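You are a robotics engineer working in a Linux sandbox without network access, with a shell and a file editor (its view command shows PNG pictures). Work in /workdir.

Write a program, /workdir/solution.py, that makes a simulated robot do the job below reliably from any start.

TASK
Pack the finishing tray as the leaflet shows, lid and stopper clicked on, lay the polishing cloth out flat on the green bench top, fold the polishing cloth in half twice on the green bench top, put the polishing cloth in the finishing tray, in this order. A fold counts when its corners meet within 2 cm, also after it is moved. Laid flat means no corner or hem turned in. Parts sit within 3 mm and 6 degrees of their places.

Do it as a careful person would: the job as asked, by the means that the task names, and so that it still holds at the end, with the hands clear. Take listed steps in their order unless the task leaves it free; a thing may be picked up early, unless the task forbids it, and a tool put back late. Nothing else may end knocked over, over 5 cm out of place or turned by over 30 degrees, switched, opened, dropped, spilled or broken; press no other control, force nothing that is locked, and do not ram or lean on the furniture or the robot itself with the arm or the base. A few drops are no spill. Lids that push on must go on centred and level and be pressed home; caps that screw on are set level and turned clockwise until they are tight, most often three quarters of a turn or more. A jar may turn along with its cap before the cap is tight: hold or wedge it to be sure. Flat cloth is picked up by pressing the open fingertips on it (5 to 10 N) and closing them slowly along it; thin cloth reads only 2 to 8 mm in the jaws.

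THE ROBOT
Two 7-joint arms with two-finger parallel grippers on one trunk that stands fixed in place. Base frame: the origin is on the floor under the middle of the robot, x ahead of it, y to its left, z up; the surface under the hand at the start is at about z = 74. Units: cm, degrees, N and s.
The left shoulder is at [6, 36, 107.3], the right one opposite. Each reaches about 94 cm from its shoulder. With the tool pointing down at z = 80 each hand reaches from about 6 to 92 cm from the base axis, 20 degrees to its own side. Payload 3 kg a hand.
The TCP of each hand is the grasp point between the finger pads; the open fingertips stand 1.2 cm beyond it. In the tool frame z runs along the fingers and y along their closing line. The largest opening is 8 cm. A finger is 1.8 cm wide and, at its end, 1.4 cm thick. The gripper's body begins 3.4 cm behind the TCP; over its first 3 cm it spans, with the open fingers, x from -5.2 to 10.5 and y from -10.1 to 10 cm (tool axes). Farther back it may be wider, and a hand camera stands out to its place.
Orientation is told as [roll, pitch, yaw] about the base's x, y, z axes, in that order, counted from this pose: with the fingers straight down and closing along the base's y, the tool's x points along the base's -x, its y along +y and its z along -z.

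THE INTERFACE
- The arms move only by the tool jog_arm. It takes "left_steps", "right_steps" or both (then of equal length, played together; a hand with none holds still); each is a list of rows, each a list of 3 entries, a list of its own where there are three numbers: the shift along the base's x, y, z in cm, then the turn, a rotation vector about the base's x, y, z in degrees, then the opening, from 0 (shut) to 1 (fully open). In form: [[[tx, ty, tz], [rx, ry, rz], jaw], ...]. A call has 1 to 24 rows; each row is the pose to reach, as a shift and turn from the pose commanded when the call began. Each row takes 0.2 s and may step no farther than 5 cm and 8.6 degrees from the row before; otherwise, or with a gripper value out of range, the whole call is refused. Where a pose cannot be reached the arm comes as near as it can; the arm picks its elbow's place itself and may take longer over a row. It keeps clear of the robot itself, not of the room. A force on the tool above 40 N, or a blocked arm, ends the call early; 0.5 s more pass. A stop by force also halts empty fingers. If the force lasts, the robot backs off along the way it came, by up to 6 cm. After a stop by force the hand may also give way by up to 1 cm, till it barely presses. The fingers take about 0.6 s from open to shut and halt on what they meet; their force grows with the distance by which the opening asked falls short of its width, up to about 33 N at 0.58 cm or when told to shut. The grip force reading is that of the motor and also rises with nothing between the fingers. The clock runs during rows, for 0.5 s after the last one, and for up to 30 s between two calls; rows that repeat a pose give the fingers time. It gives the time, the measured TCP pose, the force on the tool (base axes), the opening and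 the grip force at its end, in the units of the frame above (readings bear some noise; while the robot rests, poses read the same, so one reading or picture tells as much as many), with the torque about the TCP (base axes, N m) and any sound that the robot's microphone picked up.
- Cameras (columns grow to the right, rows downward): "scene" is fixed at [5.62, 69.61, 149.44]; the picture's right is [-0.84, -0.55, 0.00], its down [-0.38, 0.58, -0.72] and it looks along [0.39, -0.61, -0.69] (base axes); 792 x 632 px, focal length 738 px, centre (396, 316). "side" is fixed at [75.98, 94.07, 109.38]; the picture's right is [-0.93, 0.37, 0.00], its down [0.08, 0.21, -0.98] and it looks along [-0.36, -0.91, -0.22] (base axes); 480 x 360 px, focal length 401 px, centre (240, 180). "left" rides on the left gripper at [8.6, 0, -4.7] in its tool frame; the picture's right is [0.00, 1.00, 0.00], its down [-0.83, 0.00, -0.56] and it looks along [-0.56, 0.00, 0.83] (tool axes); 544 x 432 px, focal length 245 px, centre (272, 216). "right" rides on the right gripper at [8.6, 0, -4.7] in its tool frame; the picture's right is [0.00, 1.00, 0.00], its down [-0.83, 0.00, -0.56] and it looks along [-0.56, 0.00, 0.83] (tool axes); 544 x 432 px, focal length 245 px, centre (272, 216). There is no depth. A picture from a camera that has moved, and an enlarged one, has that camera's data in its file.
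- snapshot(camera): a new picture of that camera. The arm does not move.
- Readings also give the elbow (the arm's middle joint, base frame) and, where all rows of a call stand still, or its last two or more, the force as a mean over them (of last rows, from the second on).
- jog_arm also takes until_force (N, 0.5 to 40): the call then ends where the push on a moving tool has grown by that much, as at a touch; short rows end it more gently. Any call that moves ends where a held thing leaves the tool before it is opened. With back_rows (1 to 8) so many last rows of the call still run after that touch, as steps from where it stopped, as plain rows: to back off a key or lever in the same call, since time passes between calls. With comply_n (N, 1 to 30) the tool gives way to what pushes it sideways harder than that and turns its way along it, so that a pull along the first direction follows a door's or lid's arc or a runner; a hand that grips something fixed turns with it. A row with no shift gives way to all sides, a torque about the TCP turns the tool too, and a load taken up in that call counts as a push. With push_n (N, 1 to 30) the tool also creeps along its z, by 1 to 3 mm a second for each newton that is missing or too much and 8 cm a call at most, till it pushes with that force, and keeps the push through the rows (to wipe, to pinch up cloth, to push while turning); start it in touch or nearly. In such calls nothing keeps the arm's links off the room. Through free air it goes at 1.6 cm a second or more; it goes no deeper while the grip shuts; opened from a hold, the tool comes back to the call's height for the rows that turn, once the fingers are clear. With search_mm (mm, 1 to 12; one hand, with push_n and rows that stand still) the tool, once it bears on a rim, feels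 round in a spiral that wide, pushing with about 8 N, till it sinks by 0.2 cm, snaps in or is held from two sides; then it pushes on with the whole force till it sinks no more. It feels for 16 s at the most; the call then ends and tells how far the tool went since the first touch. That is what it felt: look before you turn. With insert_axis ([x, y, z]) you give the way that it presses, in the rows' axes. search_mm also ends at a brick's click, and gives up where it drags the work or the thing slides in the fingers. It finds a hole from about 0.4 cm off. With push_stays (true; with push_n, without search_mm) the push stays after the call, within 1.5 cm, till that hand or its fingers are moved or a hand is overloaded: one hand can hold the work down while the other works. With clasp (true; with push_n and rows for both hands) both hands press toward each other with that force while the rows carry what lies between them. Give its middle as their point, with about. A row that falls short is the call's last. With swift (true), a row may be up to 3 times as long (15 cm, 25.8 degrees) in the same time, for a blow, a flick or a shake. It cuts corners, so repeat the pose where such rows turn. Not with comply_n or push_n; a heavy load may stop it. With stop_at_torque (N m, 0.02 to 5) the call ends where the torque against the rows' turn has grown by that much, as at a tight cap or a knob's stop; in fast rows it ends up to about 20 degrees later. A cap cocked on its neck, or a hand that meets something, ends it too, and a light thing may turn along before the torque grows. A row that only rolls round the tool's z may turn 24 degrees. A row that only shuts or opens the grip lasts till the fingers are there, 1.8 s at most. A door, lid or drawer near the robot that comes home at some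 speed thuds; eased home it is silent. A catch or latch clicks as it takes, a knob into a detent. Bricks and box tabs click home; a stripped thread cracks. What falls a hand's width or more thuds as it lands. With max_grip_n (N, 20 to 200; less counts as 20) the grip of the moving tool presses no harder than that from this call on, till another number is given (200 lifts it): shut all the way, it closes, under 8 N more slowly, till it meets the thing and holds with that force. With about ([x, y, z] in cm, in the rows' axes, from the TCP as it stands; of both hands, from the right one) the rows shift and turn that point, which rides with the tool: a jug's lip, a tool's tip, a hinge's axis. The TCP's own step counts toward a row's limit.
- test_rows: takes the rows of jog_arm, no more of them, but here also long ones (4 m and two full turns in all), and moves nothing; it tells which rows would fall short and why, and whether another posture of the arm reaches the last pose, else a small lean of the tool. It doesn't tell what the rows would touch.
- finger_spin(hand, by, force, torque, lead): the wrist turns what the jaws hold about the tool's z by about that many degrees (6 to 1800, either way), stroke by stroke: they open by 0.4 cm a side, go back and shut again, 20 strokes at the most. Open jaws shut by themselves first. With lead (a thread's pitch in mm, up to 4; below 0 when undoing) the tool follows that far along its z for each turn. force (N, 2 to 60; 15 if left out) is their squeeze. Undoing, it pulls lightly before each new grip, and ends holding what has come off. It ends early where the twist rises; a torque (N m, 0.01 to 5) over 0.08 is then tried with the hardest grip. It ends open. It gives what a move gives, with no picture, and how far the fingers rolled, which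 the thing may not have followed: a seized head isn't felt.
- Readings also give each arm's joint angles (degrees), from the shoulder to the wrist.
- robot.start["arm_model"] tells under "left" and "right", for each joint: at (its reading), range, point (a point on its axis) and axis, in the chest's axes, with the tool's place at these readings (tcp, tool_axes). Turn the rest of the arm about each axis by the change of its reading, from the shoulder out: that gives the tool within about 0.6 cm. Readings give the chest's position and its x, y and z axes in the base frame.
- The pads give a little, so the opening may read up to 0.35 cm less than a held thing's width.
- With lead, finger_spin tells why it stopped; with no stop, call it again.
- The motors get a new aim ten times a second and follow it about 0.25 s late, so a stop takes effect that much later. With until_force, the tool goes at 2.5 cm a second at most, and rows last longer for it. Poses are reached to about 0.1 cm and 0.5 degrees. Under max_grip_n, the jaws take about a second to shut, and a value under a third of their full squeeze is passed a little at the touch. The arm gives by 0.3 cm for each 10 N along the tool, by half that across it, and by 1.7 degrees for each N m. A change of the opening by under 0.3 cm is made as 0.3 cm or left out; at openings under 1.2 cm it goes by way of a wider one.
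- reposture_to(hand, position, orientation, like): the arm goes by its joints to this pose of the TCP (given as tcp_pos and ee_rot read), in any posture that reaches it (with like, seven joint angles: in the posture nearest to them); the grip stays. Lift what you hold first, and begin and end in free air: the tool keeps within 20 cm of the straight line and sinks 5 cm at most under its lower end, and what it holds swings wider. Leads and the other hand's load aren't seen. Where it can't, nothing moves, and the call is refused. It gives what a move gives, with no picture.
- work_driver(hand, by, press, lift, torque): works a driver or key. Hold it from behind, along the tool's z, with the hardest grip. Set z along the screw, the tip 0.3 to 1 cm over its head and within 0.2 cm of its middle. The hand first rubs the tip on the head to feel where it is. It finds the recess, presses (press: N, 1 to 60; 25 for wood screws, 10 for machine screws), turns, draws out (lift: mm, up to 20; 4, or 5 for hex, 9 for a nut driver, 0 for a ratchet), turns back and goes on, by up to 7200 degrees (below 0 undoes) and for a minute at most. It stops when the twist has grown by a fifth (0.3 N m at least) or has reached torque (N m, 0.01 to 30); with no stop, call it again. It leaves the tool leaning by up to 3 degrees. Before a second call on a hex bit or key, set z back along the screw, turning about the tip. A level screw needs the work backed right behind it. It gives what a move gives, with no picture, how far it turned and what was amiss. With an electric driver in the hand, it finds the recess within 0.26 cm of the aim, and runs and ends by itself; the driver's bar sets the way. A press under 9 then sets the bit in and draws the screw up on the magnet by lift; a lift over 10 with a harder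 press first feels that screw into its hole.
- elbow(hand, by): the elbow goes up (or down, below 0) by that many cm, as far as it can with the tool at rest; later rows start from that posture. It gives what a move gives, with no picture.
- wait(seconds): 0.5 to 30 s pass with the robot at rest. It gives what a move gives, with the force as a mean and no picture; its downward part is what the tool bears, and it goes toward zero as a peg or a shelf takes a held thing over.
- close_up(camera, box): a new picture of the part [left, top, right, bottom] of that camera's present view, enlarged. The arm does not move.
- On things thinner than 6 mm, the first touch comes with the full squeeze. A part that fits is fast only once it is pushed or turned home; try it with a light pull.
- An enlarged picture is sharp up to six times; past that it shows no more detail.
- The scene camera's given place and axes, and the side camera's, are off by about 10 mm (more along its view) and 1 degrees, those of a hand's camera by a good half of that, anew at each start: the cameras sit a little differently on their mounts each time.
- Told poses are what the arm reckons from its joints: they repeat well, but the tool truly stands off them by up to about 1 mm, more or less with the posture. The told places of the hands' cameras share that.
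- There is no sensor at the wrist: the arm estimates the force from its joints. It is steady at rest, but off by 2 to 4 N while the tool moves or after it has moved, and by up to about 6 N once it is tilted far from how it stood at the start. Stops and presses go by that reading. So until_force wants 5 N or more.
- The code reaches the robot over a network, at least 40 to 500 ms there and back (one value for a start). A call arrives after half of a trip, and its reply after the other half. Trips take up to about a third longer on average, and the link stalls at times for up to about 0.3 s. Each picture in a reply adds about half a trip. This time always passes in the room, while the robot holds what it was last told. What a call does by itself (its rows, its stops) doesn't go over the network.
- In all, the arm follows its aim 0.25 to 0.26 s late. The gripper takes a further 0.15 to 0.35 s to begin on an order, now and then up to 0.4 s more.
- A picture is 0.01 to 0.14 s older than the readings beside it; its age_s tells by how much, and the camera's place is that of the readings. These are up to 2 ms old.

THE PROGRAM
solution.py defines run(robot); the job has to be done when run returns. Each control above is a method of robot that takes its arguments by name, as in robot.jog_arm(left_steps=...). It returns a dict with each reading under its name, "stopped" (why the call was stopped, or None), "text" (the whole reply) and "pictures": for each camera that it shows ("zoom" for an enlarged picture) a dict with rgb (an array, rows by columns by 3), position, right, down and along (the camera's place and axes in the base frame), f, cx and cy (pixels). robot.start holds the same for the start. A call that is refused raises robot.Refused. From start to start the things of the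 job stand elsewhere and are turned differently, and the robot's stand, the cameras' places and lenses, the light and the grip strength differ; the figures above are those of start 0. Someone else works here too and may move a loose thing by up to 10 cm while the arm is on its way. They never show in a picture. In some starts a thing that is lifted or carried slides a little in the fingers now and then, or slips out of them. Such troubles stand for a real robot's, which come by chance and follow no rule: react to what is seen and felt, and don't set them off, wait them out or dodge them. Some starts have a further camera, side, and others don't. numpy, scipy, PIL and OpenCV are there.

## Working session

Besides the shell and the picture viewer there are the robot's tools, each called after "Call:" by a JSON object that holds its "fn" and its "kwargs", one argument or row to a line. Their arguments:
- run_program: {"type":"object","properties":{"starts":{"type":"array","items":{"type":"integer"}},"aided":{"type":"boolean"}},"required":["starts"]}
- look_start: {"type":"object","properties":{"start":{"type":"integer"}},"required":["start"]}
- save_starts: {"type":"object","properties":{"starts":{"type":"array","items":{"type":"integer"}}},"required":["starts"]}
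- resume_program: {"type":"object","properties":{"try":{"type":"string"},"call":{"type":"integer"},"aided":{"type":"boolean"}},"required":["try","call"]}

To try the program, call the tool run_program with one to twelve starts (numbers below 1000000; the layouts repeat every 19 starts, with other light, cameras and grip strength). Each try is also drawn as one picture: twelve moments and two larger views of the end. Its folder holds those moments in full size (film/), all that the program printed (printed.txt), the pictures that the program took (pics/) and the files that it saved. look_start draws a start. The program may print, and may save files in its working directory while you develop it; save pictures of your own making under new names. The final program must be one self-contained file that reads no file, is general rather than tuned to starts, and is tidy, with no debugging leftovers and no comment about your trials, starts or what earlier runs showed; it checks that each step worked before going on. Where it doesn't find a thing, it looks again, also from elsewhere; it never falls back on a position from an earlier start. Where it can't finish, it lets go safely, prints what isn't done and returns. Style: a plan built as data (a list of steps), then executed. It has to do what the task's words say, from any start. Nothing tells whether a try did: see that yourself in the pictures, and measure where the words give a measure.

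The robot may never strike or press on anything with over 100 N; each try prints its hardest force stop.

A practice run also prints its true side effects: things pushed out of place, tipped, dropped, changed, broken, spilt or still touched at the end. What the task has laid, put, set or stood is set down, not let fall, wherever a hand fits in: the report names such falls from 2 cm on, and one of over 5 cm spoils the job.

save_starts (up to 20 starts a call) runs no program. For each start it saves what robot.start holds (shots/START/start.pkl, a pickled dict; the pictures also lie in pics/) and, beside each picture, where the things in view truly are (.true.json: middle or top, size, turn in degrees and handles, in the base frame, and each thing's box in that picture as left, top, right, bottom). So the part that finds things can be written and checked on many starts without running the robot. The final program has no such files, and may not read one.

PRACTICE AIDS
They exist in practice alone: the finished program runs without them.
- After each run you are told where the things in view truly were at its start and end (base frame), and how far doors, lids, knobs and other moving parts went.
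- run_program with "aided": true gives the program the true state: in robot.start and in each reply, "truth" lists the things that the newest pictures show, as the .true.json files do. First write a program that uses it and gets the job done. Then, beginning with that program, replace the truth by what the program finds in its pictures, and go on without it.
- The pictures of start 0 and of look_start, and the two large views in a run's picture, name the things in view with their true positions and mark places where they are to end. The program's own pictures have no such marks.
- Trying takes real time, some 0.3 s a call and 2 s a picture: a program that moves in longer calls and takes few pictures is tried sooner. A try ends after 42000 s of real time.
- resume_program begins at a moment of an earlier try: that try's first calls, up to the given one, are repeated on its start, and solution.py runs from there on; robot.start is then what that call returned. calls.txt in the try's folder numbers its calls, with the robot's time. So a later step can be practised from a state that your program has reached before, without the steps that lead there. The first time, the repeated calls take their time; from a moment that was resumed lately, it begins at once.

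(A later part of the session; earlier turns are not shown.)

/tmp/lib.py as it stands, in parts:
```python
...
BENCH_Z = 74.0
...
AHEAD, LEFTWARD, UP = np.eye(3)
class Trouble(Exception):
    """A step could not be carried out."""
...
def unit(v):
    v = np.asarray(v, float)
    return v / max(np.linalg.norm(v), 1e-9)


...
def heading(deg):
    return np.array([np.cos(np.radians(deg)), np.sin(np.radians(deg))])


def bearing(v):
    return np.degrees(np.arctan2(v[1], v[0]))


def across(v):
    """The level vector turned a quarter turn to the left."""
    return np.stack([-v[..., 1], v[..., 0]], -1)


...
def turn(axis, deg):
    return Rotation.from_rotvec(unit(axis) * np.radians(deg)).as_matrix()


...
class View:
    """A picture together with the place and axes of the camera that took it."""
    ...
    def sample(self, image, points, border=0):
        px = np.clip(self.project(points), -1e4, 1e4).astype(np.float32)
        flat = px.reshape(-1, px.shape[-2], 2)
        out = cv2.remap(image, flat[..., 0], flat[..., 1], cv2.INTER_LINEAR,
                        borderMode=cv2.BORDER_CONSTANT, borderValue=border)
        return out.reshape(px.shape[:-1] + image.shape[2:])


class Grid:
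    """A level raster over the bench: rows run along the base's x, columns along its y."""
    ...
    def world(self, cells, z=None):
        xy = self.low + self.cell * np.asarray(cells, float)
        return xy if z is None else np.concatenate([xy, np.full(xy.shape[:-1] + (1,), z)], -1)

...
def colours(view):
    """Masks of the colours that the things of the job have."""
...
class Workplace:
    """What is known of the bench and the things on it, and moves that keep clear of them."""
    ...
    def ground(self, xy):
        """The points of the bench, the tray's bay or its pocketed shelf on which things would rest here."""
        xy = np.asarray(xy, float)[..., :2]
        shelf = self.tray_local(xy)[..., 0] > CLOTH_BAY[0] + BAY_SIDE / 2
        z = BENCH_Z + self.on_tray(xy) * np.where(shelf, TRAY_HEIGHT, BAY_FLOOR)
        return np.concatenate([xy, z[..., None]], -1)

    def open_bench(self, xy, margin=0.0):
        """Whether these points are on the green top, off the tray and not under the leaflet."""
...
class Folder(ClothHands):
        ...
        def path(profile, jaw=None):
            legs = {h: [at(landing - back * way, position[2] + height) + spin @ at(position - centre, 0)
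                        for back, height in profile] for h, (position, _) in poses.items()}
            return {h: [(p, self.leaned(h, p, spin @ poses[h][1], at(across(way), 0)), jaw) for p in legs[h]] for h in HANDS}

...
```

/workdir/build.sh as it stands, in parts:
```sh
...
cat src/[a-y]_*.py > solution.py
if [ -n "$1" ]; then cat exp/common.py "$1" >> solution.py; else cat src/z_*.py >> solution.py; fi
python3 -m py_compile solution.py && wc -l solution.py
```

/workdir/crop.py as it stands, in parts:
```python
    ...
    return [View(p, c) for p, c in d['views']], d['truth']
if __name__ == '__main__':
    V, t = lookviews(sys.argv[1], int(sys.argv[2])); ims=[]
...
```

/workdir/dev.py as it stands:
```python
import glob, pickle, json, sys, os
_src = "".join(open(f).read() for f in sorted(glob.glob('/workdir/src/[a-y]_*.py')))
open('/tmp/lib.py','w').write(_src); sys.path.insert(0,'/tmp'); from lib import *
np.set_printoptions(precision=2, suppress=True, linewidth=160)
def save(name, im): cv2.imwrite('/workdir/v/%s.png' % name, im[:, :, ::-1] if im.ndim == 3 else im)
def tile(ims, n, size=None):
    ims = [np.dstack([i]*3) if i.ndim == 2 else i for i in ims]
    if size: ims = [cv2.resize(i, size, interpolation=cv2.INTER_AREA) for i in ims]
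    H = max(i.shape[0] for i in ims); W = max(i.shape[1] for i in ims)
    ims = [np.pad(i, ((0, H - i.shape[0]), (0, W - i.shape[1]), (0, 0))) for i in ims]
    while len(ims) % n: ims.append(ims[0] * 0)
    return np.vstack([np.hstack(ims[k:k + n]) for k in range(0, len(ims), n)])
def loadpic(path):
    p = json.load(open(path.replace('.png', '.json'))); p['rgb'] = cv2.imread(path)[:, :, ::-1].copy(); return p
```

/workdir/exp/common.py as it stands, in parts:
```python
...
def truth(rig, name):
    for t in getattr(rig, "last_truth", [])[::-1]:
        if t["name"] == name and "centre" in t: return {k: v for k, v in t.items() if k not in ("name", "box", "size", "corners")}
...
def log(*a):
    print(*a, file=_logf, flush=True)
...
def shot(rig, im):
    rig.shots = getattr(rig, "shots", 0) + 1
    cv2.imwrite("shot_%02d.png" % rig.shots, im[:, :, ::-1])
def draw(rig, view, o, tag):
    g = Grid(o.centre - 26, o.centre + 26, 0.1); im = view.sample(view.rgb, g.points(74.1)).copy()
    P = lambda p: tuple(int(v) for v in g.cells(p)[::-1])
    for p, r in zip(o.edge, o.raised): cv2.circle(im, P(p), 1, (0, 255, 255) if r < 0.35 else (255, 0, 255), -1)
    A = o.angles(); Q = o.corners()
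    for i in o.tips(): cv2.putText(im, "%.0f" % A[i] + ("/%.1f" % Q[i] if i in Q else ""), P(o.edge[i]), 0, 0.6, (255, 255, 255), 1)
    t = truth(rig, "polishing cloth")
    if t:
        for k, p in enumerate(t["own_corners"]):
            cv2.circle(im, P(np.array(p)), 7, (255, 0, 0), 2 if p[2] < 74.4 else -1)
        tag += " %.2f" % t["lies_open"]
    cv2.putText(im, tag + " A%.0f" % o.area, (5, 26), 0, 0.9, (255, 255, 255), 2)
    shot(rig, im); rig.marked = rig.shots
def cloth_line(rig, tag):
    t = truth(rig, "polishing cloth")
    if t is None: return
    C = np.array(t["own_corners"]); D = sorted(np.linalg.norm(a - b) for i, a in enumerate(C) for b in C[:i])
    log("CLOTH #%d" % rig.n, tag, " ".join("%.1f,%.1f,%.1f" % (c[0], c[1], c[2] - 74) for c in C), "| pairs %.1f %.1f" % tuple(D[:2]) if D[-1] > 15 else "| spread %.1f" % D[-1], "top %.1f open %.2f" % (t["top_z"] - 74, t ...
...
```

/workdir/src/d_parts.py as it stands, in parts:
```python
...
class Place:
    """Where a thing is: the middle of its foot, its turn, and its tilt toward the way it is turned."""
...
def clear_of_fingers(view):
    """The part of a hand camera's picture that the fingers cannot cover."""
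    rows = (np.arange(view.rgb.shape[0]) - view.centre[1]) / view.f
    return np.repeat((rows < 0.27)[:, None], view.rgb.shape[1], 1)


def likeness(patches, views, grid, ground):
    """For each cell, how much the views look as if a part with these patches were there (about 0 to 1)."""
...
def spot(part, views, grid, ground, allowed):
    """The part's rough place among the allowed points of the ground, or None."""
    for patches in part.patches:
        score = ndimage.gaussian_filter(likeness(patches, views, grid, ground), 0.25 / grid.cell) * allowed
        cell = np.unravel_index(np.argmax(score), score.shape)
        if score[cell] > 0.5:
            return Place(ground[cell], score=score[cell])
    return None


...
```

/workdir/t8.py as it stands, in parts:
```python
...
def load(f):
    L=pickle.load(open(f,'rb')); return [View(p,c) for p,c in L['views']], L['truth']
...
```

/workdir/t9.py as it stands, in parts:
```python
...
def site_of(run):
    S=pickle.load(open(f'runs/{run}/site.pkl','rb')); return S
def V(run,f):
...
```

```bash
cd /workdir && python3 - <<'E'
def sub(path, old, new, count=1):
    s=open(path).read()
    assert old in s, (path, old[:60])
    open(path,'w').write(s.replace(old,new,count))
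sub('src/d_parts.py','''    for patches in part.patches:
        score = ndimage.gaussian_filter(likeness(patches, views, grid, ground), 0.25 / grid.cell) * allowed
        cell = np.unravel_index(np.argmax(score), score.shape)
        if score[cell] > 0.5:
            return Place(ground[cell], score=score[cell])
    return None''','''    best = Place(None, score=0.5)
    for patches in part.patches:
        score = ndimage.gaussian_filter(likeness(patches, views, grid, ground), 0.25 / grid.cell) * allowed
        cell = np.unravel_index(np.argmax(score), score.shape)
        if best.score < min(score[cell] - 0.1 * (best.foot is not None), 0.65):
            best = Place(ground[cell], score=score[cell])
    return None if best.foot is None else best''')
open('src/g_sheet.py','w').write('''

# ---------------------------------------------------------------- the cloth's shape

CLOTH_SIDE = 33.3
SPACING = 0.25
LOW = 0.65


def smoothed(image, sigma):
    return cv2.GaussianBlur(image, (0, 0), sigma)


def cloth_pixels(view):
    """Masks of the cloth, with its deep folds and sheen, and of all that is cloth or bench."""
    masks, brush = colours(view), np.ones((7, 7), np.uint8)
    cloth = masks["yellow"] | (cv2.morphologyEx(masks["yellow"].astype(np.uint8), cv2.MORPH_CLOSE, brush) > 0) & ~masks["green"]
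    either = cv2.morphologyEx((cloth | masks["green"]).astype(np.uint8), cv2.MORPH_CLOSE, brush)
    return cloth.astype(np.float32), (cv2.erode(either, brush) * clear_of_fingers(view)).astype(np.float32)


def relief(views, usable, grid):
    """The height over the bench at which the views agree best on the mottle, for each cell."""
    greys = [np.log(view.rgb[..., :2].astype(np.float32).mean(-1) + 8) for view in views]
    heights, scores = np.arange(-0.5, 4.0, 0.1), []
    for height in heights:
        points, details = grid.points(BENCH_Z + height), []
        for view, grey, mask in zip(views, greys, usable):
            layers = view.sample(np.dstack([grey * mask, mask]), points)
            fine, coarse = smoothed(layers, 1.0), smoothed(layers, 4.0)
            detail = (fine[..., 0] / (fine[..., 1] + 1e-4) - coarse[..., 0] / (coarse[..., 1] + 1e-4)) * layers[..., 1]
            details.append(detail / np.sqrt(smoothed(detail ** 2, 5.0) + 1e-5))
        scores.append(smoothed(sum(details) ** 2 - sum(detail ** 2 for detail in details), 5.0))
    return heights[np.argmax(scores, 0)]


@dataclass
class Hem:
    """A straight stretch of the edge that lies flat on the bench; the cloth is on its left."""
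    ends: np.ndarray
    corners: tuple

    @property
    def length(self):
        return np.linalg.norm(self.ends[1] - self.ends[0])


class Outline:
    """The cloth's edge on the bench, anticlockwise from above, and its height, from several views."""

    def __init__(self, views, site):
        grid = Grid(site.bench[0] - 3, site.bench[1], 0.125)
        points = grid.points(BENCH_Z + 0.1)
        cloth, usable = zip(*map(cloth_pixels, views))
        seen = np.array([view.sample(clear_of_fingers(view).astype(np.float32), points) > 0.99 for view in views])
        hits = np.array([view.sample(mask, points) > 0.5 for view, mask in zip(views, cloth)]) & seen
        common = ndimage.binary_opening((hits == seen).all(0) & seen.any(0), np.ones((3, 3)))
        labels, _ = ndimage.label(common)
        sizes = np.bincount(labels[site.open_bench(points) & common], minlength=1)
        if sizes.max() * grid.cell ** 2 < 60:
            raise Trouble("the cloth is not in sight")
        mask = ndimage.binary_fill_holes(labels == sizes.argmax())
        self.area = mask.sum() * grid.cell ** 2
        self.centre = grid.world(np.argwhere(mask).mean(0))
        loop = max(cv2.findContours(mask.astype(np.uint8), cv2.RETR_EXTERNAL, cv2.CHAIN_APPROX_NONE)[0], key=len)
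        loop = ndimage.gaussian_filter1d(grid.world(loop[:, 0, ::-1]), 1.5, 0, mode="wrap")
        loop = loop if cv2.contourArea(loop.astype(np.float32), True) > 0 else loop[::-1]
        loop = np.vstack([loop, loop[:1]])
        run = np.r_[0, np.cumsum(np.linalg.norm(np.diff(loop, axis=0), axis=1))]
        self.edge = np.column_stack([np.interp(np.arange(0, run[-1], SPACING), run, loop[:, k]) for k in (0, 1)])

        self.grid = Grid(self.edge.min(0) - 5, self.edge.max(0) + 5, 0.15)
        cells = self.grid.points(BENCH_Z)
        depth = (ndimage.distance_transform_edt(mask) - ndimage.distance_transform_edt(~mask)) * grid.cell
        self.depths = ndimage.map_coordinates(depth, np.moveaxis(grid.cells(cells), -1, 0), order=1, mode="nearest")
        self.heights = relief(views, usable, self.grid)
        self.heights -= np.median(self.heights[(self.depths < -2.5) & site.open_bench(cells, 2.0)])
        inward = across(self.ahead(0.5) - self.ahead(-0.5))
        self.raised = np.maximum(self.height(self.edge + 0.2 * inward), self.height(self.edge + 1.2 * inward) - 0.2)
        self.raised[~site.open_bench(self.edge, -0.3)] = 2 * LOW

    def read(self, layer, xy):
        return ndimage.map_coordinates(layer, np.moveaxis(self.grid.cells(xy), -1, 0), order=1, mode="nearest")

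    def height(self, xy):
        return self.read(self.heights, xy)

    def depth(self, xy):
        """How far inside the edge these points lie."""
        return self.read(self.depths, xy)

    def ahead(self, cm):
        return np.roll(self.edge, -int(round(cm / SPACING)), 0)

    def angles(self, near=0.75, far=3.5):
        """The inner angle at each point of the edge, in degrees."""
        onward, back = self.ahead(far) - self.ahead(near), self.ahead(-far) - self.ahead(-near)
        return (bearing(back.T) - bearing(onward.T)) % 360

    def tips(self, widest):
        """Indices of the edge's convex points."""
        sharp = self.angles(0.0, 2.0)
        return np.flatnonzero((sharp == ndimage.minimum_filter1d(sharp, 21, mode="wrap")) & (sharp < widest))

    def corners(self):
        """Points that look like the cloth's own corners, as {index: likeness from 0 to 1}."""
        angles = self.angles()
        raised = ndimage.uniform_filter1d(self.raised, 25, mode="wrap")
        return {i: np.exp(-0.5 * ((angles[i] - 88) / 17) ** 2) / (1 + (raised[i] / LOW) ** 4) for i in self.tips(125.0)}

    def hems(self):
        """The hems that show, longest first."""
        count, corners = len(self.edge), self.corners()
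        loop, lifted = np.vstack([self.edge] * 2), np.tile(self.raised > LOW, 2)
        runs = []
        for first in np.flatnonzero(~lifted[:count]):
            points = loop[first:first + int(1.1 * CLOTH_SIDE / SPACING)] - loop[first]
            chords = points / (np.linalg.norm(points, axis=1, keepdims=True) + 1e-9)
            steps = np.arange(len(points))
            bow = np.abs(np.tril(across(chords) @ points.T)).max(1)
            share = np.cumsum(lifted[first + steps]) / (steps + 1)
            fits = (bow < 0.45 + 0.03 * steps * SPACING) & (share < 0.25) & ~lifted[first + steps]
            runs.append((first, first + steps[fits].max()))
        hems, taken = [], np.zeros(count, bool)
        for run in sorted(runs, key=lambda run: -np.linalg.norm(loop[run[1]] - loop[run[0]])):
            covered = np.arange(*run) % count
            if len(covered) * SPACING > 6 and taken[covered].mean() < 0.3:
                taken[covered] = True
                near = [max(corners, key=lambda i: corners[i] * (np.linalg.norm(loop[i] - loop[end]) < 2.5), default=None)
                        for end in run]
                sharp = [i is not None and np.linalg.norm(loop[i] - loop[end]) < 2.5 and corners[i] > 0.4
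                         for i, end in zip(near, run)]
                hems.append(Hem(loop[[i if ok else end for i, end, ok in zip(near, run, sharp)]], tuple(sharp)))
        return hems

    def quad(self):
        """The four points of the edge that enclose the most: near right, far right, far left, near left."""
        picks = [int(np.argmax(self.edge @ heading(a))) for a in (225, 315, 45, 135)]
        for k in list(range(4)) * 3:
            before, after = self.edge[picks[k - 1]], self.edge[picks[(k + 1) % 4]]
            picks[k] = int(np.argmax(self.edge @ across(before - after)))
        first = int(np.argmax((self.edge[picks] - self.centre) @ heading(225)))
        return self.edge[np.roll(picks, -first)]

    def rim(self, start, way):
        """Where the edge crosses the ray from this point inside."""
        offsets = self.edge - start
        return self.edge[np.argmin(np.abs(offsets @ across(way)) + 100 * (offsets @ way < 0))]

    def misfit(self, length, width):
        """How far the worst of the four corners is from that of a rectangle, long from near to far."""
        quad = self.quad()
        quad -= quad.mean(0)
        ideal = np.array([[-1, -1], [1, -1], [1, 1], [-1, 1]]) * [length / 2, width / 2]
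        spin = np.degrees(np.arctan2(np.sum(across(ideal) * quad), np.sum(ideal * quad)))
        return np.linalg.norm(quad - ideal @ turn(UP, spin)[:2, :2].T, axis=1).max()

    def is_flat(self):
        return self.area > 0.965 * CLOTH_SIDE ** 2 and self.misfit(CLOTH_SIDE, CLOTH_SIDE) < 0.9

    def is_open(self):
        """Whether all four corners lie out, though there may be slack between them."""
        angles = self.angles()
        sharp = self.edge[[i for i in self.tips(125.0) if abs(angles[i] - 88) < 20]]
        return (self.area > 0.85 * CLOTH_SIDE ** 2
                and all(np.linalg.norm(sharp - corner, axis=1).min(initial=9) < 1.0 for corner in self.quad()))
''')
s=open('exp/common.py').read()
a=s.index('def draw('); b=s.index('def cloth_line')
s=s[:a]+'''def picture(view, o, t, tag):
    g = Grid(o.centre - 26, o.centre + 26, 0.1); im = view.sample(view.rgb, g.points(74.1)).copy()
    P = lambda p: tuple(int(v) for v in g.cells(p)[::-1])
    for p, r in zip(o.edge, o.raised): cv2.circle(im, P(p), 1, (0, 255, 255) if r < LOW else (255, 0, 255), -1)
    for h in o.hems():
        off = -0.7 * across(unit(h.ends[1] - h.ends[0]))
        cv2.line(im, P(h.ends[0] + off), P(h.ends[1] + off), (255, 255, 255), 2)
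        cv2.putText(im, "%.0f" % h.length, P(h.ends.mean(0) - 3 * off), 0, 0.7, (255, 255, 255), 2)
        for e, c in zip(h.ends, h.corners):
            if c: cv2.circle(im, P(e + off), 5, (0, 255, 0), -1)
    if t:
        for k, p in enumerate(t["own_corners"]):
            cv2.circle(im, P(np.array(p)), 7, (255, 0, 0), 2 if p[2] < 74.4 else -1)
        tag += " %.2f" % t["lies_open"]
    cv2.putText(im, tag + " A%.0f" % o.area, (5, 26), 0, 0.9, (255, 255, 255), 2)
    return im
def draw(rig, view, o, tag):
    shot(rig, picture(view, o, truth(rig, "polishing cloth"), tag)); rig.marked = rig.shots
'''+s[b:]
open('exp/common.py','w').write(s)
E
cat > t10.py <<'E'
from dev import *
import time
src=open('exp/common.py').read(); exec(src[src.index('def picture'):src.index('def draw(')])
def site_of(run):
    S=pickle.load(open(f'{run}/site.pkl','rb')); site=Workplace(None); site.bench,site.leaflet,site.tray=S['bench'],S['leaflet'],Place(*S['tray']); return site
def outline(f):
    L=pickle.load(open(f,'rb')); views=[View(p,c) for p,c in L['views']]; site=site_of(os.path.dirname(f))
    return Outline(views,site),views,L,site
if __name__=='__main__':
    ims=[]
    for f in sys.argv[1:]:
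        t0=time.time(); o,views,L,site=outline(f); t1=time.time()
        ims.append(cv2.resize(picture(views[0],o,L['truth'],f[-6:-4]),(400,400),interpolation=cv2.INTER_AREA))
    print(t1-t0,time.time()-t1)
    save('a',tile(ims,5))
E
python3 t10.py runs/038_start7/look_*.pkl runs/038_start16/look_*.pkl
```

```text
0.9815199375152588 0.020771503448486328
```

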